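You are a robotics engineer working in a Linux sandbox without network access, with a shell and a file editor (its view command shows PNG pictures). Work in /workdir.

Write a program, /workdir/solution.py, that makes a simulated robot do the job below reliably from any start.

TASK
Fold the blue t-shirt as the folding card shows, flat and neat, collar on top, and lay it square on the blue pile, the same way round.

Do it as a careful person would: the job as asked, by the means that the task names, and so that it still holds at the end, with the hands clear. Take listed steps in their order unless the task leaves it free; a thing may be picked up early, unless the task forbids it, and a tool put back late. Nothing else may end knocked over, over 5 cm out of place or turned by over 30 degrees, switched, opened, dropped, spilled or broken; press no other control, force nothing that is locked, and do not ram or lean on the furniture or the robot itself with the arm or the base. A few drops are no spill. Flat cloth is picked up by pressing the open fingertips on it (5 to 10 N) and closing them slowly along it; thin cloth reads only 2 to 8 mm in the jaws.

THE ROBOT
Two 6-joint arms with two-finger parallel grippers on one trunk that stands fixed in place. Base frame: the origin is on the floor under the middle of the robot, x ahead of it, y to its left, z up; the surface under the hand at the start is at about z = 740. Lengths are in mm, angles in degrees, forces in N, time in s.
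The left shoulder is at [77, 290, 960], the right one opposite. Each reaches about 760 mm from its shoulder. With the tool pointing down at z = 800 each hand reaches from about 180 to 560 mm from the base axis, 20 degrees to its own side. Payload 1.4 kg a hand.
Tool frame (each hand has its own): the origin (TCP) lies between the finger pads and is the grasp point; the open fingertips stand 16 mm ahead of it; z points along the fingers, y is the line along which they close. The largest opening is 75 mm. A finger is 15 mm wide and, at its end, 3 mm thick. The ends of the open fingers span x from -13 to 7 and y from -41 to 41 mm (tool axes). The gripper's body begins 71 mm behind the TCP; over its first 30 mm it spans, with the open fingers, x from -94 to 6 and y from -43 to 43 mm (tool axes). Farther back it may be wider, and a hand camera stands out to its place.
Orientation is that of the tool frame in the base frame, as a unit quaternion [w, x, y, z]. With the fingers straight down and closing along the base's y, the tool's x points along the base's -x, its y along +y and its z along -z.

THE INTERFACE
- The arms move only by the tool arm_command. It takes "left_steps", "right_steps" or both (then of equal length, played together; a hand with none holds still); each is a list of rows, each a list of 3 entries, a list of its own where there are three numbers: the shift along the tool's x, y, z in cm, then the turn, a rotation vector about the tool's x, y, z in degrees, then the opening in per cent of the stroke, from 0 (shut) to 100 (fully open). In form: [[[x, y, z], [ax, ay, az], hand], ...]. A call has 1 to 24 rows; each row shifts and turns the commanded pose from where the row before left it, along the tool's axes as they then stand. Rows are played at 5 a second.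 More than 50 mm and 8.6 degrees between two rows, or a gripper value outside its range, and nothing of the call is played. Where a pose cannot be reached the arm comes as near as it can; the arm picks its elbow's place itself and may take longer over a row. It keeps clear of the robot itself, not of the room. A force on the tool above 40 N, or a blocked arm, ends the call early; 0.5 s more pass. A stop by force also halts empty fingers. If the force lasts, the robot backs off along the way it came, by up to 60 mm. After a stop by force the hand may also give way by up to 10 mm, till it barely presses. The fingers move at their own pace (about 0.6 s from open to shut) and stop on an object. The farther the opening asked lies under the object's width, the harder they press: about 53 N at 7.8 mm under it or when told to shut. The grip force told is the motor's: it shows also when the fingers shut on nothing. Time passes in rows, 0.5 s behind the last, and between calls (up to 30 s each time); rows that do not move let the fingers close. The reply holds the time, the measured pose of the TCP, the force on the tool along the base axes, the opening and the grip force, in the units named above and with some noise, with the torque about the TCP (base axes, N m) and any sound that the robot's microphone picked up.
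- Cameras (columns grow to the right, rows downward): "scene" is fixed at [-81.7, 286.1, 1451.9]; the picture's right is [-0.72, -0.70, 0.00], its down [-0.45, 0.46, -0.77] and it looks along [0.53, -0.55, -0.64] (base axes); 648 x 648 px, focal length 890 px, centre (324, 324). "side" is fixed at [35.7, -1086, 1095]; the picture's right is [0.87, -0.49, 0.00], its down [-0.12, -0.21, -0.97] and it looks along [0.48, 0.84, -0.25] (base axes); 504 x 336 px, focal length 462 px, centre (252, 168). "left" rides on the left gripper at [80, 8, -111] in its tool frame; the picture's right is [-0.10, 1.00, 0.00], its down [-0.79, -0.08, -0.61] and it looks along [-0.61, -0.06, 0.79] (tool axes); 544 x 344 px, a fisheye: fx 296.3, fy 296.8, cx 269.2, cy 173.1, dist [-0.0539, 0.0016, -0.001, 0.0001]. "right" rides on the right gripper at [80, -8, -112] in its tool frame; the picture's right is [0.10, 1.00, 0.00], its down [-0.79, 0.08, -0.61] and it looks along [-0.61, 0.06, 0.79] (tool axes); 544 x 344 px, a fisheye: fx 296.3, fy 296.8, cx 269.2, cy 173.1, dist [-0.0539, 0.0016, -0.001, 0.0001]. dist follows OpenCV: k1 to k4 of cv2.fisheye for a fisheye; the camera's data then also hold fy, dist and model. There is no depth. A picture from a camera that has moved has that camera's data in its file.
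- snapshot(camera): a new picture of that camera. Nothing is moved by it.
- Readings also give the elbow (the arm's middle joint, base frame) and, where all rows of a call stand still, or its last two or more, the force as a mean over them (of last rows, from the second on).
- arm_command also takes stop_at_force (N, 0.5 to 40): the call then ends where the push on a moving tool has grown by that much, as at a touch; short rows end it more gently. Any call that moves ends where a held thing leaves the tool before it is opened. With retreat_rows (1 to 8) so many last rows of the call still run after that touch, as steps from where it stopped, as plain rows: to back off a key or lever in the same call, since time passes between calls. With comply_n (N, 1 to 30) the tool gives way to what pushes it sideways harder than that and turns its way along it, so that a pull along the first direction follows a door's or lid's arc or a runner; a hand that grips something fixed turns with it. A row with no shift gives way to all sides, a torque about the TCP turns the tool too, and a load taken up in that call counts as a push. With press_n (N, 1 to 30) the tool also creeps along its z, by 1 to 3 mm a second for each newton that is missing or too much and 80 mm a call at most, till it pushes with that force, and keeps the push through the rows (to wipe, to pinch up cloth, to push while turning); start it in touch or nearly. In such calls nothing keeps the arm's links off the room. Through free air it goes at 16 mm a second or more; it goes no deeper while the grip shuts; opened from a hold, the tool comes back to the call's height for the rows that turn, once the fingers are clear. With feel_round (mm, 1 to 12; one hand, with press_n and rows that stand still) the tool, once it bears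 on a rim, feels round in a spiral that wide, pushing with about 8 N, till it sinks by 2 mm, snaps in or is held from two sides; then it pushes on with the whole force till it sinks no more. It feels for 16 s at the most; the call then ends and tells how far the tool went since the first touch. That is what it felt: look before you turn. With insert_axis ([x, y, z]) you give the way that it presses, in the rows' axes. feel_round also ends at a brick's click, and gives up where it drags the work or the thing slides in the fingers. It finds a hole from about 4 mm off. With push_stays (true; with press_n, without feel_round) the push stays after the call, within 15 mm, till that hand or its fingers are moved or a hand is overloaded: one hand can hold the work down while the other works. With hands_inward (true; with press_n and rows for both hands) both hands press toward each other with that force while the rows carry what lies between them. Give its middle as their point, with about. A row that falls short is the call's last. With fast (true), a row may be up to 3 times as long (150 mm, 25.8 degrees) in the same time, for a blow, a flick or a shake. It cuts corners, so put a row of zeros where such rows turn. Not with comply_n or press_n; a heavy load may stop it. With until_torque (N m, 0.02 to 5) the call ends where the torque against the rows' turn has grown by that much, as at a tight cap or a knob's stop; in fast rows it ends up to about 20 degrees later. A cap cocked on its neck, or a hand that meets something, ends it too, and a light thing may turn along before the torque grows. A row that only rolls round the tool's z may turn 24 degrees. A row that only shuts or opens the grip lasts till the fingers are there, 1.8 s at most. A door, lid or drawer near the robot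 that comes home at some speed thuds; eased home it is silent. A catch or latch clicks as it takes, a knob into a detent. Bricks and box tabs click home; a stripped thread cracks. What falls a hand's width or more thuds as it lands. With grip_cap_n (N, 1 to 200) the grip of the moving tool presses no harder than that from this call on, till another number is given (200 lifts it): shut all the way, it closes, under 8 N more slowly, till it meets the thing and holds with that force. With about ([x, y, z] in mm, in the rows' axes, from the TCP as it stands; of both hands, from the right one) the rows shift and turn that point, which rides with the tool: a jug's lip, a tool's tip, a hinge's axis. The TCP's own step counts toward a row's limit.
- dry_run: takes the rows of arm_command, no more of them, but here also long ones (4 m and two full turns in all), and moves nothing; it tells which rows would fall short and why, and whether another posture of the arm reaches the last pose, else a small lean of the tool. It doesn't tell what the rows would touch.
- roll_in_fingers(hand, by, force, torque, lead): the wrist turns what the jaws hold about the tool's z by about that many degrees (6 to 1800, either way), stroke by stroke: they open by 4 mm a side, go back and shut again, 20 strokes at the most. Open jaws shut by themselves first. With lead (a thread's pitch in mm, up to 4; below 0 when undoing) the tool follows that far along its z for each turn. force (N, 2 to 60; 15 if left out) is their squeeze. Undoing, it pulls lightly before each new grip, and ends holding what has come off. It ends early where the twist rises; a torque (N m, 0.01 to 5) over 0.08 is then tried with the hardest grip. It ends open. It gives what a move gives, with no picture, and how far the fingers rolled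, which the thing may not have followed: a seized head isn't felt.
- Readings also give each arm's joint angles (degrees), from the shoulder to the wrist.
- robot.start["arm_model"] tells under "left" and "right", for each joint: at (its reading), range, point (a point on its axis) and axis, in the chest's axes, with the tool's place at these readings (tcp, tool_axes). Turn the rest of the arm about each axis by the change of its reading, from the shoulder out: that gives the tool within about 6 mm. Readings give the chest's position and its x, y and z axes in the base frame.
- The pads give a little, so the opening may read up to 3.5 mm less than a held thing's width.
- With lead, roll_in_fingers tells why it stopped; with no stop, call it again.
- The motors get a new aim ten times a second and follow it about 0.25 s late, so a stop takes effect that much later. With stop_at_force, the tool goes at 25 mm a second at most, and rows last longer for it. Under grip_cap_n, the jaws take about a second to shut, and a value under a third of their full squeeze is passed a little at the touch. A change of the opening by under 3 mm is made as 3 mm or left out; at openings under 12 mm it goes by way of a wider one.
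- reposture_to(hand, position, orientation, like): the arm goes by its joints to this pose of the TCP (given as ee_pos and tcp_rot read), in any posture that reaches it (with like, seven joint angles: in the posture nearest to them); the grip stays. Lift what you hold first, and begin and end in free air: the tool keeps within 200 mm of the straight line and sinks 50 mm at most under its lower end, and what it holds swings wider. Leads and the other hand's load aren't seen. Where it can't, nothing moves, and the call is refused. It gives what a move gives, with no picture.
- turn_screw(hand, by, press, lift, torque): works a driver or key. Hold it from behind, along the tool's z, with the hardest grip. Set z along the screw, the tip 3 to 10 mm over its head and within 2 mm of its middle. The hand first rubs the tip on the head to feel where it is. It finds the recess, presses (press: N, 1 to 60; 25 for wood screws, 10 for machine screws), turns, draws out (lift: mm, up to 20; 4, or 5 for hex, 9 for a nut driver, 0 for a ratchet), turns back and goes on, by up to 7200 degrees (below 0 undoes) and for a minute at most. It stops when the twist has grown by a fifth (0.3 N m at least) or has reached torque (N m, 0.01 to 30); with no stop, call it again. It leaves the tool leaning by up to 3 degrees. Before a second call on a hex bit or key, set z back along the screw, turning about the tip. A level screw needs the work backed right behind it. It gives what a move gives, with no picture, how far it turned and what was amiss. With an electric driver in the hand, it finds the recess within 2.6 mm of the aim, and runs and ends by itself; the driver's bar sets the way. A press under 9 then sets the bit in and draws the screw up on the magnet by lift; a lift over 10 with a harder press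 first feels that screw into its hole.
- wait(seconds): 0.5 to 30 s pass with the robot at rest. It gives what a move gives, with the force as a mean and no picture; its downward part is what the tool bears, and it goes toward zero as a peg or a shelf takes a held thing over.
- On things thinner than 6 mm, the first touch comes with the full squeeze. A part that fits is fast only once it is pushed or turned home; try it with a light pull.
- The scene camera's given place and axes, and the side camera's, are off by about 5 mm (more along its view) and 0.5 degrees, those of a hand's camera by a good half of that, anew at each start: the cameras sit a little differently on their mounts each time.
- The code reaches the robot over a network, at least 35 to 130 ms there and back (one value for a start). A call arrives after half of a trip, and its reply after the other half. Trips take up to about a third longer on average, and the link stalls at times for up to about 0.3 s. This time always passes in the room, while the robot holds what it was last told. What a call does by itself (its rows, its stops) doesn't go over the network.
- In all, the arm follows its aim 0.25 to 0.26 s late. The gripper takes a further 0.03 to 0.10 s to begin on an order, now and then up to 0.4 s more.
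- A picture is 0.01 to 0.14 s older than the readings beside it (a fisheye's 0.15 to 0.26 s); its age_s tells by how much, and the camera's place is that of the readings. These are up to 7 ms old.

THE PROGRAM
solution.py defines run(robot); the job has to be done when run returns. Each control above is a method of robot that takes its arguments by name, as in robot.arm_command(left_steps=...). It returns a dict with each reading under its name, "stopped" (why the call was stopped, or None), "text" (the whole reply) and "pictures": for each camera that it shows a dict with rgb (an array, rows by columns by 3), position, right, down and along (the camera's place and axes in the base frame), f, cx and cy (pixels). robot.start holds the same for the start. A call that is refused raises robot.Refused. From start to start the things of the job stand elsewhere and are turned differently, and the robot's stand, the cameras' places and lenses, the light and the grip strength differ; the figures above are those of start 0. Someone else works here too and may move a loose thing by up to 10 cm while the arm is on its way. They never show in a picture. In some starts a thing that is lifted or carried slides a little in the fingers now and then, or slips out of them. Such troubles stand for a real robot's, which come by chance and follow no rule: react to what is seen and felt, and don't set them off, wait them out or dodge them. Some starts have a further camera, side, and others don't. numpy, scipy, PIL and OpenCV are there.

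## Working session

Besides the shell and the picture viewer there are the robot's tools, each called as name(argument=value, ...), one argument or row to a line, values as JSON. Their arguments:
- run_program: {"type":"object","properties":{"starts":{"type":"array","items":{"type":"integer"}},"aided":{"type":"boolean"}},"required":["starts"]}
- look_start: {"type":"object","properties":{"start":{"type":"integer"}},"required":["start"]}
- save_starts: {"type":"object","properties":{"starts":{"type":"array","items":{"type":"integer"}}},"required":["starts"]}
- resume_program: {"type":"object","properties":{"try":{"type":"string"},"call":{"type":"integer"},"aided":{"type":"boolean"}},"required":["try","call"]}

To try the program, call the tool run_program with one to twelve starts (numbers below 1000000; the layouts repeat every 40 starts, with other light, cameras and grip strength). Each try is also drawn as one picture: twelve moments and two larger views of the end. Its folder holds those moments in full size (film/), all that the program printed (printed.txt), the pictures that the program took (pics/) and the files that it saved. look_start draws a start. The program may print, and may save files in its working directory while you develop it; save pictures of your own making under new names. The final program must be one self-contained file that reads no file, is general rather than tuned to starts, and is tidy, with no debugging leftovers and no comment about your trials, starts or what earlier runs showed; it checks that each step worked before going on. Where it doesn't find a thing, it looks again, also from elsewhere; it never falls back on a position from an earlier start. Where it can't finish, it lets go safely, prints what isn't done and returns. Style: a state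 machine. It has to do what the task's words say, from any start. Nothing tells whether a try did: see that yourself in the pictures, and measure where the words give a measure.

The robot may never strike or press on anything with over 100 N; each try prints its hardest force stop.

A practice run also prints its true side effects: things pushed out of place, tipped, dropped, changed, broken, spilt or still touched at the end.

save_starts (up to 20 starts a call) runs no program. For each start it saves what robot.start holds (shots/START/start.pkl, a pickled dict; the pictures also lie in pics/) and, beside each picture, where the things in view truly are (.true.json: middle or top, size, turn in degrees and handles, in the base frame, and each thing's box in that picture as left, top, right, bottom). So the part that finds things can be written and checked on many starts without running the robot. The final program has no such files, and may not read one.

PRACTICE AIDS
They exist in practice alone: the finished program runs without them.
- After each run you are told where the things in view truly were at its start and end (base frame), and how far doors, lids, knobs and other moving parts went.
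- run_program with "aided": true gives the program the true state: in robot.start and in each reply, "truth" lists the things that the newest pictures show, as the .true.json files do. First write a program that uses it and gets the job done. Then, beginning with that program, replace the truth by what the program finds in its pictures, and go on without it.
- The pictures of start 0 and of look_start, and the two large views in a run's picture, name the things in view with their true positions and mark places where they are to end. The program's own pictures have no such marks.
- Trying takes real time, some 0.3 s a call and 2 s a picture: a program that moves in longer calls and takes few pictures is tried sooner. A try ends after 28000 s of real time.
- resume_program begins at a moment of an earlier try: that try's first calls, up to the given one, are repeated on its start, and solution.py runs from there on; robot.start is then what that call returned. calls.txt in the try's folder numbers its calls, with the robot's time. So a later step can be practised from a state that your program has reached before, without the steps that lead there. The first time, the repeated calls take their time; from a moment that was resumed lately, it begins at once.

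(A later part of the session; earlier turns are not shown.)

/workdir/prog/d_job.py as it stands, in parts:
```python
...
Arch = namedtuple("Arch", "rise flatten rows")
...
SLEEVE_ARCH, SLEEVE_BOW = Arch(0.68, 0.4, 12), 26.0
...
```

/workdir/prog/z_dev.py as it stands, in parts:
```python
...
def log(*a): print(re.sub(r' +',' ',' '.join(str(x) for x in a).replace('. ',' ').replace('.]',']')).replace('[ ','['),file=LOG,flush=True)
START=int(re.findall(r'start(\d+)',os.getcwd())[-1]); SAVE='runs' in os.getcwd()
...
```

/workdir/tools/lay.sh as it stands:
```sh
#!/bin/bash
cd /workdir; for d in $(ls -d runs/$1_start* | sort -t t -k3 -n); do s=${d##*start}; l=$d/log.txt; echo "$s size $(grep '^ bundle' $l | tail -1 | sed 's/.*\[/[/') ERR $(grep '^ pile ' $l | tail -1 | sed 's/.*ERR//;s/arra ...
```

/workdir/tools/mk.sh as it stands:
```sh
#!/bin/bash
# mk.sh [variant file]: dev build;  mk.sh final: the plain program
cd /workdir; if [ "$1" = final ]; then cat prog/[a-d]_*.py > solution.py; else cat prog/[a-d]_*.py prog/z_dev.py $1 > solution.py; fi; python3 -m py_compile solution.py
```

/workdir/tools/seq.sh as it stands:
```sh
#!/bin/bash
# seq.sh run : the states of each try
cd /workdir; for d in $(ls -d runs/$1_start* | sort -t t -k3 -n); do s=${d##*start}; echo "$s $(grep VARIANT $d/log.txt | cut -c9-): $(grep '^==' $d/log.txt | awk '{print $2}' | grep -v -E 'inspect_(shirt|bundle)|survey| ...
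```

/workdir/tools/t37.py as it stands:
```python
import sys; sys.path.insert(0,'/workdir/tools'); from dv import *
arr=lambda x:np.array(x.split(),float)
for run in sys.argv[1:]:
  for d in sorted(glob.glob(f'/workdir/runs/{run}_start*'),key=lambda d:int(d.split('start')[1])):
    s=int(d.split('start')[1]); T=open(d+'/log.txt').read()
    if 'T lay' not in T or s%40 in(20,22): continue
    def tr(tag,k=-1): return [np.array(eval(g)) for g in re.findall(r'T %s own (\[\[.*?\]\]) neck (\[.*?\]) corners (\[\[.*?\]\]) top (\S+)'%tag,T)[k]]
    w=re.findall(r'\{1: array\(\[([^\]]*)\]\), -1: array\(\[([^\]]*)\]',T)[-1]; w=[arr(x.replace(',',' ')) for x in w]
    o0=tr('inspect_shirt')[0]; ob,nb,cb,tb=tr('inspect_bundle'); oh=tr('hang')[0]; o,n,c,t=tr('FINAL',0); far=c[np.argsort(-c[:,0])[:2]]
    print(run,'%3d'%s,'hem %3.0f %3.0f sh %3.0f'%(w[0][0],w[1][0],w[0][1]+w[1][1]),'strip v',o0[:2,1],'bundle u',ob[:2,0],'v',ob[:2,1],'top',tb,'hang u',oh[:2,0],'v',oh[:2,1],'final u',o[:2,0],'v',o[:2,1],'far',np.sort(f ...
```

run_program(
  starts=[22,9,16,13,33,10,11,12,18,19,26,27],
  aided=true,
)

```text
start 22: the program ran to its end; ended at 292 s after 183 calls; force stops 0; side effects: none; picture: runs/032_start22/film.png
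truly, at the start (base frame, mm): blue t-shirt middle [470.0, 10.0, 742.0], its own corners (two of the hem, then the upper outer ends) [[279.0, -202.0, 742.0], [209.0, 124.0, 742.0], [529.0, 281.0, 743.0], [635.0, -212.0, 743.0]], the middle of its top edge [668.0, 53.0, 742.0], 100% lying open; folded blue t-shirt middle [364.0, -456.0, 792.0], turned -109.0 degrees; folded blue t-shirt middle [371.0, -463.0, 771.0], turned -108.0 degrees; folded blue t-shirt middle [367.0, -454.0, 750.0], turned -111.0 degrees
truly, at the end (base frame, mm): blue t-shirt middle [339.0, -450.0, 821.0], its own corners (two of the hem, then the upper outer ends) [[399.0, -373.0, 808.0], [350.0, -535.0, 810.0], [373.0, -436.0, 809.0], [389.0, -447.0, 803.0]], the middle of its top edge [413.0, -501.0, 804.0], 25% lying open; folded blue t-shirt middle [364.0, -456.0, 792.0], turned -109.0 degrees; folded blue t-shirt middle [372.0, -463.0, 771.0], turned -108.0 degrees; folded blue t-shirt middle [367.0, -454.0, 750.0], turned -111.0 degrees; grey tote middle [596.0, 600.0, 777.0], turned 0.0 degrees; folding card middle [715.0, -431.0, 873.0], turned -88.0 degrees

start 9: the program ran to its end; ended at 303 s after 163 calls; force stops 0; side effects: none; picture: runs/032_start9/film.png
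truly, at the start (base frame, mm): blue t-shirt middle [452.0, -28.0, 742.0], its own corners (two of the hem, then the upper outer ends) [[189.0, -138.0, 742.0], [264.0, 187.0, 742.0], [621.0, 192.0, 743.0], [507.0, -299.0, 743.0]], the middle of its top edge [650.0, -73.0, 742.0], 100% lying open; folded blue t-shirt middle [341.0, -473.0, 792.0], turned -87.0 degrees; folded blue t-shirt middle [353.0, -471.0, 771.0], turned -85.0 degrees; folded blue t-shirt middle [347.0, -468.0, 750.0], turned -88.0 degrees
truly, at the end (base frame, mm): blue t-shirt middle [311.0, -473.0, 818.0], its own corners (two of the hem, then the upper outer ends) [[381.0, -437.0, 807.0], [394.0, -539.0, 807.0], [359.0, -409.0, 813.0], [359.0, -530.0, 826.0]], the middle of its top edge [420.0, -465.0, 804.0], 24% lying open; folded blue t-shirt middle [341.0, -473.0, 792.0], turned -86.0 degrees; folded blue t-shirt middle [353.0, -471.0, 771.0], turned -85.0 degrees; folded blue t-shirt middle [347.0, -468.0, 750.0], turned -88.0 degrees; grey tote middle [596.0, 550.0, 777.0], turned 0.0 degrees

start 16: the program ran to its end; ended at 255 s after 159 calls; force stops 0; side effects: none; picture: runs/032_start16/film.png
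truly, at the start (base frame, mm): blue t-shirt middle [505.0, -29.0, 742.0], its own corners (two of the hem, then the upper outer ends) [[283.0, -208.0, 742.0], [264.0, 124.0, 742.0], [605.0, 230.0, 743.0], [634.0, -274.0, 743.0]], the middle of its top edge [708.0, -17.0, 742.0], 100% lying open; folded blue t-shirt middle [401.0, -421.0, 792.0], turned -94.0 degrees; folded blue t-shirt middle [411.0, -426.0, 771.0], turned -93.0 degrees; folded blue t-shirt middle [405.0, -422.0, 750.0], turned -96.0 degrees
truly, at the end (base frame, mm): blue t-shirt middle [389.0, -423.0, 818.0], its own corners (two of the hem, then the upper outer ends) [[479.0, -408.0, 807.0], [472.0, -465.0, 811.0], [407.0, -373.0, 813.0], [432.0, -487.0, 826.0]], the middle of its top edge [496.0, -428.0, 805.0], 23% lying open; folded blue t-shirt middle [401.0, -421.0, 792.0], turned -94.0 degrees; folded blue t-shirt middle [411.0, -426.0, 771.0], turned -93.0 degrees; folded blue t-shirt middle [405.0, -422.0, 750.0], turned -96.0 degrees

start 13: the program ran to its end; ended at 259 s after 157 calls; force stops 0; side effects: none; picture: runs/032_start13/film.png
truly, at the start (base frame, mm): blue t-shirt middle [474.0, 47.0, 742.0], its own corners (two of the hem, then the upper outer ends) [[229.0, -98.0, 742.0], [258.0, 234.0, 742.0], [611.0, 288.0, 743.0], [566.0, -214.0, 743.0]], the middle of its top edge [676.0, 29.0, 742.0], 100% lying open; folded blue t-shirt middle [400.0, -386.0, 792.0], turned -107.0 degrees; folded blue t-shirt middle [408.0, -394.0, 771.0], turned -106.0 degrees; folded blue t-shirt middle [403.0, -385.0, 750.0], turned -109.0 degrees
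truly, at the end (base frame, mm): blue t-shirt middle [391.0, -374.0, 815.0], its own corners (two of the hem, then the upper outer ends) [[465.0, -356.0, 804.0], [437.0, -457.0, 806.0], [434.0, -325.0, 823.0], [466.0, -423.0, 808.0]], the middle of its top edge [502.0, -407.0, 804.0], 28% lying open; folded blue t-shirt middle [400.0, -386.0, 792.0], turned -107.0 degrees; folded blue t-shirt middle [408.0, -394.0, 771.0], turned -106.0 degrees; folded blue t-shirt middle [403.0, -385.0, 750.0], turned -109.0 degrees

start 33: the program ran to its end; ended at 349 s after 198 calls; force stops 0; side effects: none; picture: runs/032_start33/film.png
truly, at the start (base frame, mm): blue t-shirt middle [432.0, 162.0, 742.0], its own corners (two of the hem, then the upper outer ends) [[239.0, -47.0, 742.0], [172.0, 279.0, 742.0], [494.0, 433.0, 743.0], [595.0, -62.0, 743.0]], the middle of its top edge [631.0, 203.0, 742.0], 100% lying open; folded blue t-shirt middle [310.0, -327.0, 792.0], turned -84.0 degrees; folded blue t-shirt middle [323.0, -323.0, 771.0], turned -83.0 degrees; folded blue t-shirt middle [316.0, -320.0, 750.0], turned -85.0 degrees
truly, at the end (base frame, mm): blue t-shirt middle [301.0, -320.0, 807.0], its own corners (two of the hem, then the upper outer ends) [[367.0, -220.0, 764.0], [386.0, -428.0, 789.0], [346.0, -287.0, 809.0], [381.0, -237.0, 806.0]], the middle of its top edge [425.0, -323.0, 804.0], 35% lying open; folded blue t-shirt middle [310.0, -327.0, 792.0], turned -84.0 degrees; folded blue t-shirt middle [323.0, -323.0, 771.0], turned -83.0 degrees; folded blue t-shirt middle [316.0, -320.0, 750.0], turned -85.0 degrees; folding card middle [630.0, -425.0, 873.0], turned -74.0 degrees

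start 10: the program ran to its end; ended at 258 s after 150 calls; force stops 0; side effects: none; picture: runs/032_start10/film.png
truly, at the start (base frame, mm): blue t-shirt middle [427.0, -73.0, 742.0], its own corners (two of the hem, then the upper outer ends) [[230.0, -279.0, 742.0], [169.0, 48.0, 742.0], [493.0, 196.0, 743.0], [586.0, -300.0, 743.0]], the middle of its top edge [626.0, -36.0, 742.0], 100% lying open; folded blue t-shirt middle [341.0, -436.0, 792.0], turned -83.0 degrees; folded blue t-shirt middle [354.0, -431.0, 771.0], turned -82.0 degrees; folded blue t-shirt middle [347.0, -428.0, 750.0], turned -84.0 degrees
truly, at the end (base frame, mm): blue t-shirt middle [318.0, -441.0, 814.0], its own corners (two of the hem, then the upper outer ends) [[386.0, -376.0, 804.0], [414.0, -544.0, 782.0], [351.0, -386.0, 813.0], [383.0, -483.0, 813.0]], the middle of its top edge [430.0, -423.0, 804.0], 29% lying open; folded blue t-shirt middle [342.0, -436.0, 792.0], turned -83.0 degrees; folded blue t-shirt middle [354.0, -431.0, 771.0], turned -82.0 degrees; folded blue t-shirt middle [347.0, -428.0, 750.0], turned -84.0 degrees; grey tote middle [596.0, 550.0, 777.0], turned 0.0 degrees

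start 11: the program ran to its end; ended at 286 s after 162 calls; force stops 0; side effects: none; picture: runs/032_start11/film.png
truly, at the start (base frame, mm): blue t-shirt middle [433.0, 81.0, 742.0], its own corners (two of the hem, then the upper outer ends) [[188.0, -65.0, 742.0], [217.0, 267.0, 742.0], [569.0, 323.0, 743.0], [525.0, -180.0, 742.0]], the middle of its top edge [635.0, 64.0, 742.0], 100% lying open; folded blue t-shirt middle [308.0, -431.0, 792.0], turned -90.0 degrees; folded blue t-shirt middle [321.0, -432.0, 771.0], turned -89.0 degrees; folded blue t-shirt middle [313.0, -429.0, 750.0], turned -91.0 degrees
truly, at the end (base frame, mm): blue t-shirt middle [285.0, -433.0, 815.0], its own corners (two of the hem, then the upper outer ends) [[360.0, -366.0, 816.0], [376.0, -505.0, 816.0], [335.0, -381.0, 820.0], [327.0, -477.0, 811.0]], the middle of its top edge [402.0, -417.0, 804.0], 28% lying open; folded blue t-shirt middle [308.0, -431.0, 792.0], turned -90.0 degrees; folded blue t-shirt middle [321.0, -432.0, 771.0], turned -89.0 degrees; folded blue t-shirt middle [313.0, -429.0, 750.0], turned -91.0 degrees; folding card middle [603.0, -519.0, 873.0], turned -91.0 degrees

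start 12: the program ran to its end; ended at 212 s after 126 calls; force stops 0; side effects: none; picture: runs/032_start12/film.png
truly, at the start (base frame, mm): blue t-shirt middle [489.0, 54.0, 742.0], its own corners (two of the hem, then the upper outer ends) [[262.0, -119.0, 742.0], [253.0, 214.0, 742.0], [597.0, 309.0, 743.0], [611.0, -195.0, 743.0]], the middle of its top edge [692.0, 60.0, 742.0], 100% lying open; folded blue t-shirt middle [364.0, -386.0, 792.0], turned -77.0 degrees; folded blue t-shirt middle [376.0, -382.0, 771.0], turned -76.0 degrees; folded blue t-shirt middle [369.0, -377.0, 750.0], turned -79.0 degrees
truly, at the end (base frame, mm): blue t-shirt middle [340.0, -397.0, 816.0], its own corners (two of the hem, then the upper outer ends) [[406.0, -328.0, 806.0], [446.0, -477.0, 807.0], [397.0, -340.0, 821.0], [391.0, -441.0, 815.0]], the middle of its top edge [449.0, -375.0, 804.0], 27% lying open; folded blue t-shirt middle [364.0, -386.0, 792.0], turned -77.0 degrees; folded blue t-shirt middle [376.0, -382.0, 771.0], turned -76.0 degrees; folded blue t-shirt middle [369.0, -377.0, 750.0], turned -79.0 degrees; folding card middle [692.0, -434.0, 873.0], turned -99.0 degrees

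start 18: the program ran to its end; ended at 214 s after 126 calls; force stops 0; side effects: none; picture: runs/032_start18/film.png
truly, at the start (base frame, mm): blue t-shirt middle [494.0, -14.0, 742.0], its own corners (two of the hem, then the upper outer ends) [[250.0, -162.0, 742.0], [276.0, 170.0, 742.0], [628.0, 229.0, 743.0], [589.0, -274.0, 743.0]], the middle of its top edge [696.0, -29.0, 742.0], 100% lying open; folded blue t-shirt middle [362.0, -390.0, 792.0], turned -86.0 degrees; folded blue t-shirt middle [375.0, -388.0, 771.0], turned -85.0 degrees; folded blue t-shirt middle [369.0, -385.0, 750.0], turned -88.0 degrees
truly, at the end (base frame, mm): blue t-shirt middle [346.0, -390.0, 815.0], its own corners (two of the hem, then the upper outer ends) [[425.0, -327.0, 810.0], [454.0, -447.0, 805.0], [409.0, -357.0, 808.0], [411.0, -443.0, 822.0]], the middle of its top edge [455.0, -388.0, 804.0], 26% lying open; folded blue t-shirt middle [362.0, -390.0, 792.0], turned -86.0 degrees; folded blue t-shirt middle [375.0, -388.0, 771.0], turned -85.0 degrees; folded blue t-shirt middle [369.0, -385.0, 750.0], turned -88.0 degrees

start 19: the program ran to its end; ended at 214 s after 127 calls; force stops 0; side effects: none; picture: runs/032_start19/film.png
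truly, at the start (base frame, mm): blue t-shirt middle [466.0, 70.0, 742.0], its own corners (two of the hem, then the upper outer ends) [[241.0, -105.0, 742.0], [228.0, 228.0, 742.0], [571.0, 327.0, 743.0], [589.0, -177.0, 743.0]], the middle of its top edge [669.0, 78.0, 742.0], 100% lying open; folded blue t-shirt middle [371.0, -415.0, 792.0], turned -73.0 degrees; folded blue t-shirt middle [382.0, -413.0, 771.0], turned -72.0 degrees; folded blue t-shirt middle [375.0, -408.0, 750.0], turned -74.0 degrees
truly, at the end (base frame, mm): blue t-shirt middle [353.0, -427.0, 815.0], its own corners (two of the hem, then the upper outer ends) [[402.0, -335.0, 807.0], [439.0, -483.0, 815.0], [404.0, -384.0, 812.0], [398.0, -467.0, 820.0]], the middle of its top edge [462.0, -399.0, 804.0], 28% lying open; folded blue t-shirt middle [371.0, -415.0, 792.0], turned -73.0 degrees; folded blue t-shirt middle [382.0, -413.0, 771.0], turned -72.0 degrees; folded blue t-shirt middle [375.0, -408.0, 750.0], turned -74.0 degrees; folding card middle [680.0, -410.0, 873.0], turned -93.0 degrees

start 26: the program ran to its end; ended at 287 s after 174 calls; force stops 0; side effects: none; picture: runs/032_start26/film.png
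truly, at the start (base frame, mm): blue t-shirt middle [434.0, 135.0, 742.0], its own corners (two of the hem, then the upper outer ends) [[219.0, -52.0, 742.0], [188.0, 279.0, 742.0], [525.0, 397.0, 743.0], [572.0, -105.0, 743.0]], the middle of its top edge [636.0, 154.0, 742.0], 100% lying open; folded blue t-shirt middle [314.0, -304.0, 792.0], turned -86.0 degrees; folded blue t-shirt middle [327.0, -302.0, 771.0], turned -85.0 degrees; folded blue t-shirt middle [321.0, -299.0, 750.0], turned -88.0 degrees
truly, at the end (base frame, mm): blue t-shirt middle [308.0, -310.0, 813.0], its own corners (two of the hem, then the upper outer ends) [[392.0, -216.0, 815.0], [374.0, -390.0, 813.0], [357.0, -276.0, 808.0], [350.0, -344.0, 811.0]], the middle of its top edge [424.0, -314.0, 804.0], 31% lying open; folded blue t-shirt middle [314.0, -304.0, 792.0], turned -86.0 degrees; folded blue t-shirt middle [327.0, -301.0, 771.0], turned -85.0 degrees; folded blue t-shirt middle [321.0, -299.0, 750.0], turned -88.0 degrees; folding card middle [597.0, -450.0, 873.0], turned -91.0 degrees

start 27: the program ran to its end; ended at 250 s after 154 calls; force stops 0; side effects: none; picture: runs/032_start27/film.png
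truly, at the start (base frame, mm): blue t-shirt middle [481.0, -24.0, 742.0], its own corners (two of the hem, then the upper outer ends) [[245.0, -185.0, 742.0], [254.0, 148.0, 742.0], [602.0, 225.0, 743.0], [590.0, -279.0, 743.0]], the middle of its top edge [684.0, -29.0, 742.0], 100% lying open; folded blue t-shirt middle [350.0, -363.0, 792.0], turned -96.0 degrees; folded blue t-shirt middle [360.0, -369.0, 771.0], turned -95.0 degrees; folded blue t-shirt middle [354.0, -365.0, 750.0], turned -97.0 degrees
truly, at the end (base frame, mm): blue t-shirt middle [333.0, -363.0, 815.0], its own corners (two of the hem, then the upper outer ends) [[419.0, -317.0, 808.0], [408.0, -415.0, 809.0], [377.0, -307.0, 817.0], [372.0, -427.0, 828.0]], the middle of its top edge [449.0, -386.0, 804.0], 27% lying open; folded blue t-shirt middle [350.0, -363.0, 792.0], turned -96.0 degrees; folded blue t-shirt middle [360.0, -369.0, 771.0], turned -95.0 degrees; folded blue t-shirt middle [354.0, -365.0, 750.0], turned -97.0 degrees
```

```bash
cd /workdir; tools/seq.sh 032; python3 tools/top.py v/t31.png 032:9 032:10 032:11 032:12 032:13 032:16 032:18 032:19 032:22 032:26 032:27 032:33; python3 tools/t37.py 032 | sed 's/  */ /g;s/\[ /[/g'
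```

```text
9 0: sidex2 make_room hem turnx3 lay ip square_up ip square_up ip square_up ip   [0!] neck [79 2 2] corners [[-117 -66] [69 -87] [67 75] [-117 90]] top 42
10 2: sidex2 make_room hem turnx3 lay ip square_up ip square_up ip   [0!] neck [89 2 2] corners [[-122 -79] [58 -116] [80 93] [-111 76]] top 39
11 0: sidex2 make_room hem turnx4 lay ip square_up ip square_up ip   [0!] neck [94 14 2] corners [[-98 -86] [89 -86] [77 95] [-125 76]] top 48
12 1: sidex2 hem turnx3 lay ip   [0!] neck [85 -8 2] corners [[-118 -75] [73 -109] [83 83] [-113 76]] top 41
13 1: sidex2 hem turnx3 lay ip square_up ip square_up ip square_up ip   [0!] neck [104 10 2] corners [[109 -68] [94 104] [-107 87] [-105 -66]] top 38
16 2: sidex2 hemx2 turnx3 lay ip square_up ip square_up ip   [0!] neck [95 0 3] corners [[92 -79] [98 67] [-96 80] [-92 -72]] top 42
18 2: sidex2 hem turnx3 lay ip square_up ip   [0!] neck [93 -4 2] corners [[-105 -71] [76 -101] [82 94] [-111 67]] top 41
19 0: sidex2 hem turnx3 lay ip square_up ip   [0!] neck [92 -11 2] corners [[-114 -79] [70 -120] [87 80] [-106 76]] top 38
22 1: sidex2 hemx3 turnx3 lay ip square_up ip square_up ip square_up ip   [0!] neck [61 -27 2] corners [[85 -78] [55 109] [-102 74] [-122 -76]] top 57
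26 1: sidex2 make_room hemx2 turnx3 lay ip square_up ip square_up ip   [0!] neck [109 -18 2] corners [[-104 -87] [88 -111] [108 80] [-93 93]] top 35
27 2: sidex2 hem turnx3 lay ip square_up ip square_up ip square_up ip   [0!] neck [101 -13 2] corners [[92 -94] [97 76] [-108 87] [-109 -73]] top 40
33 0: sidex2 tuck_in make_room hemx2 turnx3 lay ip square_up ip square_up ip square_up ip   [0!] neck [115 -8 2] corners [[-106 -92] [94 -106] [104 99] [-110 91]] top 41
032 9 hem 82 85 sh 162 strip v [-78 69] bundle u [83 65] v [-54 68] top 47 hang u [34 55] v [12 -39] final u [28 42] v [27 -56] far [-76 81] w 157 top 46
032 10 hem 92 76 sh 175 strip v [-72 73] bundle u [101 93] v [-45 73] top 40 hang u [69 87] v [38 -84] final u [48 57] v [53 -119] far [-119 95] w 214 top 38
032 11 hem 95 92 sh 162 strip v [-78 78] bundle u [81 91] v [-64 35] top 44 hang u [81 78] v [45 -85] final u [49 67] v [66 -74] far [-84 97] w 181 top 48
032 12 hem 86 84 sh 162 strip v [-76 73] bundle u [98 89] v [-67 65] top 40 hang u [78 68] v [40 -57] final u [54 59] v [47 -107] far [-109 83] w 192 top 41
032 13 hem 85 83 sh 165 strip v [-72 77] bundle u [54 67] v [-82 16] top 46 hang u [74 71] v [36 -48] final u [51 48] v [41 -53] far [-72 93] w 165 top 41
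032 16 hem 80 70 sh 163 strip v [-60 63] bundle u [81 100] v [-57 39] top 39 hang u [49 58] v [37 -15] final u [51 45] v [32 -20] far [-62 79] w 141 top 46
032 18 hem 77 62 sh 168 strip v [-60 55] bundle u [74 91] v [-46 51] top 37 hang u [86 89] v [44 -34] final u [65 80] v [49 -52] far [-110 80] w 190 top 41
032 19 hem 75 81 sh 167 strip v [-76 57] bundle u [85 82] v [-63 52] top 50 hang u [79 80] v [63 -66] final u [52 42] v [64 -88] far [-129 77] w 206 top 37
032 26 hem 96 98 sh 183 strip v [-78 77] bundle u [87 80] v [-62 60] top 41 hang u [93 79] v [59 -70] final u [78 53] v [77 -89] far [-125 73] w 198 top 35
032 27 hem 82 83 sh 161 strip v [-80 61] bundle u [78 105] v [-58 50] top 39 hang u [51 91] v [40 -43] final u [59 60] v [47 -46] far [-97 70] w 167 top 40
032 33 hem 89 94 sh 174 strip v [-91 49] bundle u [66 108] v [-70 57] top 41 hang u [75 82] v [105 -87] final u [69 64] v [102 -109] far [-111 128] w 239 top 39
```

View /workdir/v/t31.png

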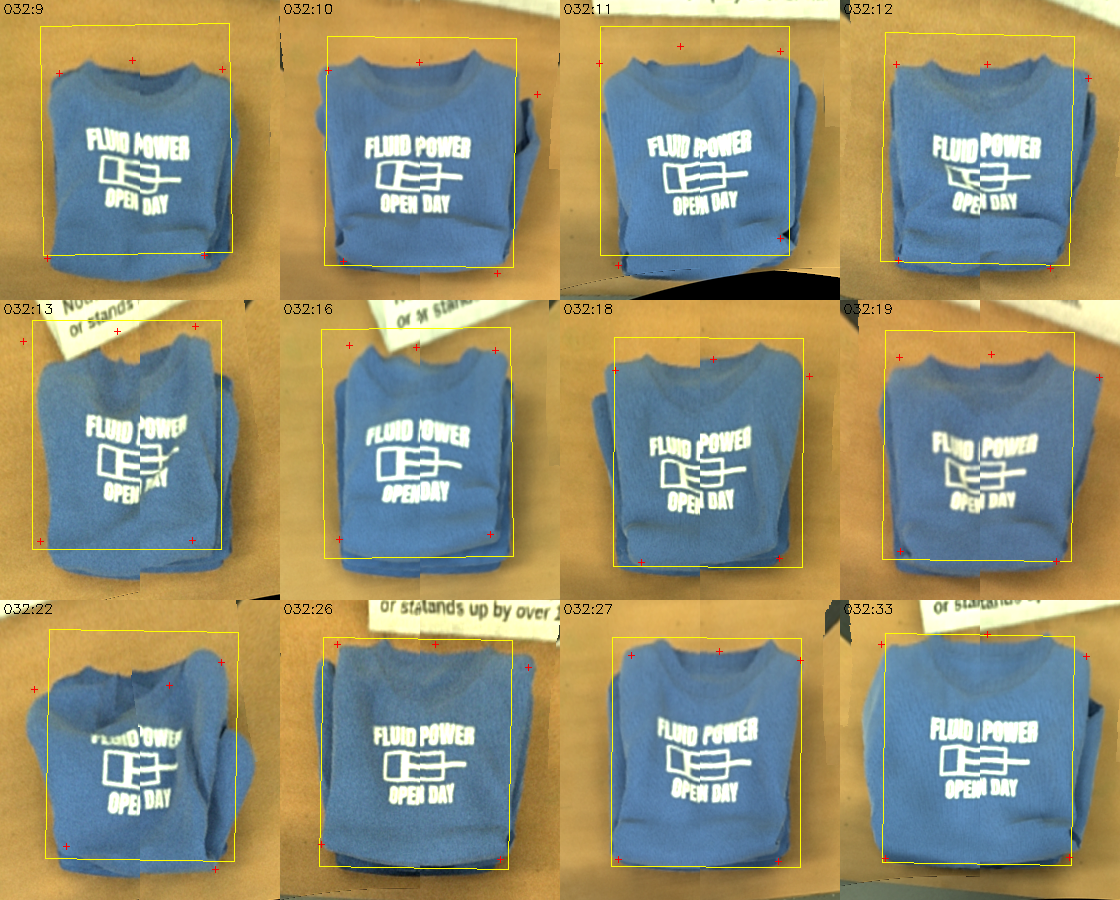

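```bash
cd /workdir; tools/lay.sh 032 | cut -c1-150 | grep -v 'T lay' | sed 's/T FINAL//;s/ tips.*//'; python3 tools/t36.py 032 | cut -c1-130
```

```text
9 size [222.4 181.3 169.4] ERR  [-10.7 -4.2] 0.1
     neck [64 13 4]  [[-127 -61] [63 -76] [60 81] [-135 93]] top 46  print [-39 18] 0.5 neck [76 19]
     neck [69 -8 3]  [[-127 -66] [63 -97] [68 66] [-117 89]] top 41  print [-29 -1] -9.0 neck [84 -19]
     neck [73 -6 2]  [[-123 -68] [64 -96] [66 70] [-117 89]] top 41  print [-27 -1] -8.5 neck [87 -18]
     neck [79 2 2]  [[-117 -66] [69 -87] [67 75] [-117 90]] top 42  print [-24 8] -6.5 neck [90 -5]
10 size [219.4 182.2 182.8] ERR  [2.1 -0.2] 0.6
     neck [79 5 2]  [[-119 -77] [57 -119] [76 95] [-110 78]] top 38  print [-33 9] -5.0 neck [81 -1]
     neck [89 3 2]  [[-121 -78] [59 -116] [80 94] [-109 77]] top 39  print [-29 6] -1.0 neck [86 4]
     neck [89 2 2]  [[-122 -79] [58 -116] [80 93] [-111 76]] top 39  print [-26 5] -2.0 neck [89 1]
11 size [224.6 184.8 173.6] ERR  [-9.8 -5.7] -0.1
     neck [87 16 2]  [[-98 -86] [88 -84] [74 97] [-126 75]] top 48  print [-28 -3] 5.5 neck [87 8]
     neck [91 15 2]  [[-98 -86] [89 -85] [76 96] [-125 76]] top 48  print [-28 -2] 4.5 neck [86 7]
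     neck [94 14 2]  [[-98 -86] [89 -86] [77 95] [-125 76]] top 48  print [-25 -1] 3.5 neck [90 6]
12 size [219.5 181.8 175.3] ERR  [-1.1 -3.1] 1.3
     neck [85 -8 2]  [[-118 -75] [73 -109] [83 83] [-113 76]] top 41  print [-26 -1] -0.5 neck [89 -2]
13 size [223.2 170.7 163.8] ERR  [-15.3 -13.6] 0.1
     neck [95 -17 2]  [[103 -72] [95 93] [-109 88] [-108 -62]] top 41  print [-20 -2] -10.0 neck [93 -22]
     neck [101 -1 2]  [[95 -80] [95 97] [-109 88] [-107 -65]] top 43  print [-16 3] -10.0 neck [97 -16]
     neck [102 6 2]  [[103 -72] [93 102] [-109 86] [-106 -66]] top 40  print [-14 4] -7.5 neck [100 -11]
     neck [104 10 2]  [[109 -68] [94 104] [-107 87] [-105 -66]] top 38  print [-11 4] -6.5 neck [103 -9]
16 size [224.1 173.3 154.2] ERR  [-7.8 -2.8] -0.6
     neck [62 13 12]  [[62 -62] [70 79] [-127 90] [-117 -56]] top 46  print [-47 16] 0.5 neck [68 17]
     neck [94 -3 5]  [[90 -83] [97 65] [-95 79] [-94 -70]] top 42  print [-15 -5] -2.5 neck [100 -10]
     neck [95 0 3]  [[92 -79] [98 67] [-96 80] [-92 -72]] top 42  print [-14 2] -2.5 neck [101 -3]
18 size [221.8 166.2 169.5] ERR  [2  8.2] 0.2
     neck [81 -20 7]  [[-115 -69] [60 -110] [83 80] [-111 69]] top 41  print [-33 -6] -7.0 neck [82 -20]
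     neck [93 -4 2]  [[-105 -71] [76 -101] [82 94] [-111 67]] top 41  print [-25 1] -3.0 neck [90 -5]
19 size [221.8 180.9 170 ] ERR  [-4.5 -1.9] 0.8
     neck [86 -22 2]  [[-118 -79] [59 -129] [82 77] [-103 76]] top 37  print [-26 -15] -2.5 neck [89 -20]
     neck [92 -11 2]  [[-114 -79] [70 -120] [87 80] [-106 76]] top 38  print [-24 -2] 2.5 neck [91 3]
22 size [223.4 167.2 178 ] ERR  [-4.7 1.5] 1.0
     neck [54 -40 2]  [[58 -107] [55 107] [-97 79] [-123 -73]] top 57  print [-28 5] -10.0 neck [85 -15]
     neck [59 -38 2]  [[74 -93] [62 102] [-99 76] [-124 -74]] top 57  print [-24 3] -10.5 neck [89 -18]
     neck [60 -32 2]  [[80 -85] [58 105] [-101 74] [-123 -74]] top 57  print [-24 2] -8.5 neck [90 -15]
     neck [61 -27 2]  [[85 -78] [55 109] [-102 74] [-122 -76]] top 57  print [-23 4] -4.0 neck [92 -4]
26 size [220 193 188.8] ERR  [3.1 -4.9] 1.0
     neck [104 -28 2]  [[80 -125] [107 73] [-92 93] [-105 -87]] top 35  print [-21 -6] -5.5 neck [93 -17]
     neck [109 -21 2]  [[87 -115] [108 76] [-93 93] [-104 -87]] top 35  print [-17 -5] -1.5 neck [98 -8]
     neck [109 -18 2]  [[-104 -87] [88 -111] [108 80] [-93 93]] top 35  print [-17 -4] -1.0 neck [98 -6]
27 size [223.9 186.7 179.1] ERR  [1.5 6.1] 0.3
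     neck [94 -16 2]  [[87 -97] [93 70] [-108 86] [-108 -74]] top 40  print [-17 -7] -1.0 neck [98 -9]
     neck [100 -13 2]  [[92 -94] [94 75] [-108 87] [-109 -74]] top 40  print [-18 -10] 6.0 neck [96 2]
     neck [100 -13 2]  [[92 -94] [95 75] [-108 87] [-109 -73]] top 40  print [-16 -9] 5.0 neck [99 1]
     neck [101 -13 2]  [[92 -94] [97 76] [-108 87] [-109 -73]] top 40  print [-13 -8] 4.5 neck [101 1]
33 size [225.2 190.7 192.7] ERR  [-0.9 -2.2] 0.8
     neck [111 -20 2]  [[-108 -94] [95 -111] [80 128] [-109 90]] top 39  print [-16 -10] -5.0 neck [98 -20]
     neck [114 -10 2]  [[-106 -92] [93 -108] [79 126] [-110 91]] top 41  print [-15 -4] -3.5 neck [100 -11]
     neck [115 -8 2]  [[-106 -92] [94 -106] [104 98] [-110 91]] top 41  print [-13 -4] -4.0 neck [101 -12]
     neck [115 -8 2]  [[-106 -92] [94 -106] [104 99] [-110 91]] top 41  print [-11 -4] -3.0 neck [104 -10]
032   9 sd  -16 ed   -6 td    6 | before fold   1 axis   1 | after fold  -4 axis   0 | fold -112  12 neck   63  12 g 6.1
032  10 sd    1 ed    1 td    5 | before fold  -1 axis   2 | after fold   5 axis  -2 | fold  -98  -2 neck   78   5 g 4.3
032  11 sd  -18 ed  -11 td    0 | before fold  -1 axis  -2 | after fold  -8 axis  -7 | fold  -98  -6 neck   86  16 g 6.2
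032  12 sd    3 ed    4 td   -2 | before fold   0 axis  -0 | after fold   4 axis   2 | fold -101  -0 neck   84  -6 g 5.0
032  13 sd  -18 ed   -6 td   -5 | before fold   4 axis  -2 | after fold  -2 axis   8 | fold -101   9 neck   95 -17 g 3.7
032  16 sd   -8 ed   -5 td    0 | before fold   1 axis   0 | after fold  -2 axis  -1 | fold -106  10 neck   61  13 g 6.8
032  18 sd  -13 ed    3 td   -4 | before fold   5 axis   3 | after fold  -2 axis   5 | fold  -96  -4 neck   80 -20 g 4.2
032  19 sd   -2 ed    8 td    1 | before fold   2 axis   1 | after fold   4 axis   6 | fold  -98  -4 neck   85 -24 g 6.2
032  26 sd    1 ed    6 td   -2 | before fold   1 axis   1 | after fold   5 axis   9 | fold  -83   2 neck  103 -28 g 6.1
032  27 sd  -17 ed    7 td   -4 | before fold   2 axis  -2 | after fold  -2 axis   6 | fold  -90   4 neck   93 -16 g 5.2
032  33 sd  -11 ed   -1 td   -9 | before fold  -1 axis  -1 | after fold  -2 axis   5 | fold -102  -2 neck  110 -21 g 3.6
fold [0.35 0.37 0.25 2.3 ] std 4.4 -> 0.5
axis [-0.11  0.7  -0.11  0.73] std 4.8 -> 2.2
neck v [ 0.13 -2.2   0.94 -2.67] std 16.3 -> 6.0
```

```bash
cd /workdir; for s in 9 10 11 26 33 12 13 18; do echo $s; grep -E '^ shirt|== (tuck|make|draw)|T inspect_shirt|T survey' runs/032_start$s/log.txt | sed 's/array//g;s/np.float64//g;s/[(),]//g;s/ neck.*//;s/T inspect_shirt own//;s/T survey own//;s/call.*//' | awk '/shirt/{printf "%s",$0;next}{print}' | cut -c1-170 | grep -v draw; done
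```

```text
9
 shirt [223.6 31.4] -13.6  {} None  [[6 -173 3] [3 161 3] [348 250 4] [353 -254 4]]
 shirt [226.1 29.3] -14.5 -1 {1: [92. 92] -1: [84.3 78.5]} None  [[15 -77 8] [3 160 3] [348 248 2] [354 68 13]]
 shirt [227.8 28.8] -13.4 1 -1 {1: [83.5 81.6] -1: [83.2 80.4]} None  [[17 -78 8] [17 69 13] [352 -83 21] [350 65 16]]
== make_room 
 shirt [250.5 25.9] -13.6 1 -1 {1: [82.3 80.5] -1: [85.3 81.5]} None  [[14 -78 8] [16 69 13] [344 -85 18] [343 64 10]]
10
 shirt [202.6 -114.2] 10.7  {} None  [[-3 -167 3] [-3 166 3] [343 251 4] [342 -253 4]]
 shirt [204.8 -113.7] 10.0 -1 {1: [92. 92] -1: [65.5 85.4]} None  [[11 -59 18] [-4 164 3] [342 249 3] [352 58 19]]
 shirt [202.9 -104.7] 9.4 1 -1 {1: [91.5 82.1] -1: [73.4 89.7]} None  [[14 -68 18] [-1 75 8] [335 -74 17] [356 46 20]]
== make_room 
 shirt [260.7 -98.4] 10.5 1 -1 {1: [91.6 78.2] -1: [76.3 96.4]} None  [[9 -72 16] [-6 73 7] [317 -75 13] [341 47 17]]
11
 shirt [204.3 106 ] -6.1  {} None  [[2 -172 3] [-5 161 3] [339 255 4] [349 -250 3]]
 shirt [206.9 102 ] -6.2 -1 {1: [92. 92] -1: [83.6 73.7]} None  [[9 -72 8] [-3 163 3] [341 254 2] [339 83 17]]
 shirt [215 103.9] -7.1 1 -1 {1: [96.5 80.5] -1: [87  79.4]} None  [[9 -76 8] [3 80 9] [342 -65 16] [342 44 19]]
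== make_room 
 shirt [241 96.6] -4.7 1 -1 {1: [94.9 81.3] -1: [92  81.1]} None  [[5 -78 8] [3 78 8] [331 -70 13] [331 40 19]]
26
 shirt [204.5 109 ] 6.2  {} None  [[-3 -162 3] [2 171 3] [349 252 4] [342 -252 4]]
 shirt [188.1 91.7] 4.2  {1: [92. 92] -1: [92. 92]} None  [[-6 -163 3] [3 170 3] [341 252 3] [341 -253 3]]
 shirt [204.9 89.1] 6.9 -1 {1: [92. 92] -1: [96  83.1]} None  [[2 -80 8] [1 171 3] [344 252 2] [344 62 14]]
 shirt [202.5 95.4] 7.4 1 -1 {1: [98  86.2] -1: [101.8 86.5]} None  [[3 -87 8] [8 78 8] [346 -55 12] [348 33 26]]
== make_room 
 shirt [250.6 102.2] 7.0 1 -1 {1: [101.5 88.7] -1: [100.2 88.2]} None  [[-4 -83 8] [1 81 8] [332 -54 12] [333 36 24]]
 shirt [256.7 105.1] 6.5 1 -1 {1: [96  92.7] -1: [97.8 90.6]} None  [[0 -78 9] [5 77 7] [326 -53 12] [327 37 24]]
33
 shirt [210.3 121 ] 11.4  {} None  [[-5 -170 3] [-6 162 3] [340 250 4] [341 -255 4]]
 shirt [175.8 76.6] 6.3  {1: [92. 92] -1: [92. 92]} None  [[-7 -169 3] [10 162 3] [334 250 3] [340 -254 3]]
 shirt [179.4 73.7] 5.8 -1 {1: [92. 92] -1: [78.3 86 ]} None  [[4 -75 16] [4 166 3] [338 248 2] [354 55 9]]
 shirt [179.3 93.5] 2.9 1 -1 {1: [97.4 79.9] -1: [99.1 84.5]} [22 105.6]  [[7 -94 15] [2 80 8] [341 -68 15] [347 56 8]]
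== tuck_in 
 shirt [179.9 90.9] 3.8 1 -1 {1: [87.9 88.2] -1: [92.8 85.9]} None  [[4 -89 15] [3 47 10] [333 -69 15] [347 53 8]]
== make_room 
 shirt [231.9 116.7] -2.0 1 -1 {1: [89  91.7] -1: [96.2 80.4]} None  [[5 -96 11] [1 46 10] [320 -67 17] [333 55 7]]
 shirt [231.9 116.9] -2.5 1 -1 {1: [88.8 95 ] -1: [94  79.3]} None  [[21 -91 6] [1 49 9] [320 -64 17] [333 58 7]]
12
 shirt [261.6 49.4] 1.6  {} None  [[-4 -168 3] [-4 165 3] [343 250 4] [342 -254 4]]
 shirt [228.2 39.8] 3.6  {1: [92. 92] -1: [92. 92]} None  [[-3 -167 3] [-2 164 4] [345 250 3] [345 -254 3]]
 shirt [236.7 34.1] 3.7 -1 {1: [92. 92] -1: [79.9 79.7]} None  [[9 -74 16] [-2 164 4] [344 247 2] [349 72 15]]
 shirt [235.4 36.6] 4.3 1 -1 {1: [85.9 79.7] -1: [84  82.8]} None  [[9 -76 16] [8 73 12] [347 -81 21] [351 49 17]]
13
 shirt [230.4 65.9] -5.7  {} None  [[15 -163 3] [11 170 3] [357 259 4] [362 -245 4]]
 shirt [235.1 62.6] -6.3 -1 {1: [92. 92] -1: [80  77.7]} None  [[25 -68 14] [11 171 3] [355 258 2] [360 80 15]]
 shirt [235.9 65.4] -4.9 1 -1 {1: [84.9 80.9] -1: [83.4 84.2]} None  [[23 -72 14] [24 77 10] [365 -68 13] [355 74 16]]
18
 shirt [263.3 12.8] -4.1  {} None  [[-1 -175 3] [1 158 3] [348 242 4] [345 -263 4]]
 shirt [265.2 13.4] -4.1 -1 {1: [92. 92] -1: [56.6 78.2]} None  [[20 -55 23] [4 155 3] [351 234 2] [366 67 16]]
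 shirt [267 16.7] -4.1 1 -1 {1: [76.6 86.9] -1: [61.8 81.1]} None  [[20 -60 22] [17 55 16] [360 -80 21] [366 59 17]]
```

```bash
cd /workdir; cat > var/v33.py <<'E'
STOP='fold_hem make_room tuck_in'
SETS={1:(66,40,.68),2:(66,58,.68)}
def variant():
    global CREASE,SLEEVE_BOW,SLEEVE_ARCH
    c,SLEEVE_BOW,r=k=SETS[START//40]; log('VARIANT',*k); SLEEVE_ARCH=Arch(r,.4,12)
    CREASE={1:((0,c),(400,91)),-1:((0,c+2),(400,93))}
E
cat > tools/sides.sh <<'E'
#!/bin/bash
cd /workdir; for r in $@; do for d in runs/${r}_start*; do l=$d/log.txt; s=${d##*start}; echo "$(grep VARIANT $l | cut -c9- | tr ' ' /) L$((s%40)) $s $(grep '^ shirt' $l | tail -1 | sed 's/.*{//;s/array//g;s/[(),}]//g;s/-\?1://g;s/\.[0-9]*//g') $(grep 'T inspect_shirt' $l | tail -1 | sed 's/.*own //;s/ neck.*top/ top/;s/, / /g')"; done; done | sort -k1,1 -s
E
chmod +x tools/sides.sh; tools/mk.sh var/v33.py
```

```text
(no output)
```

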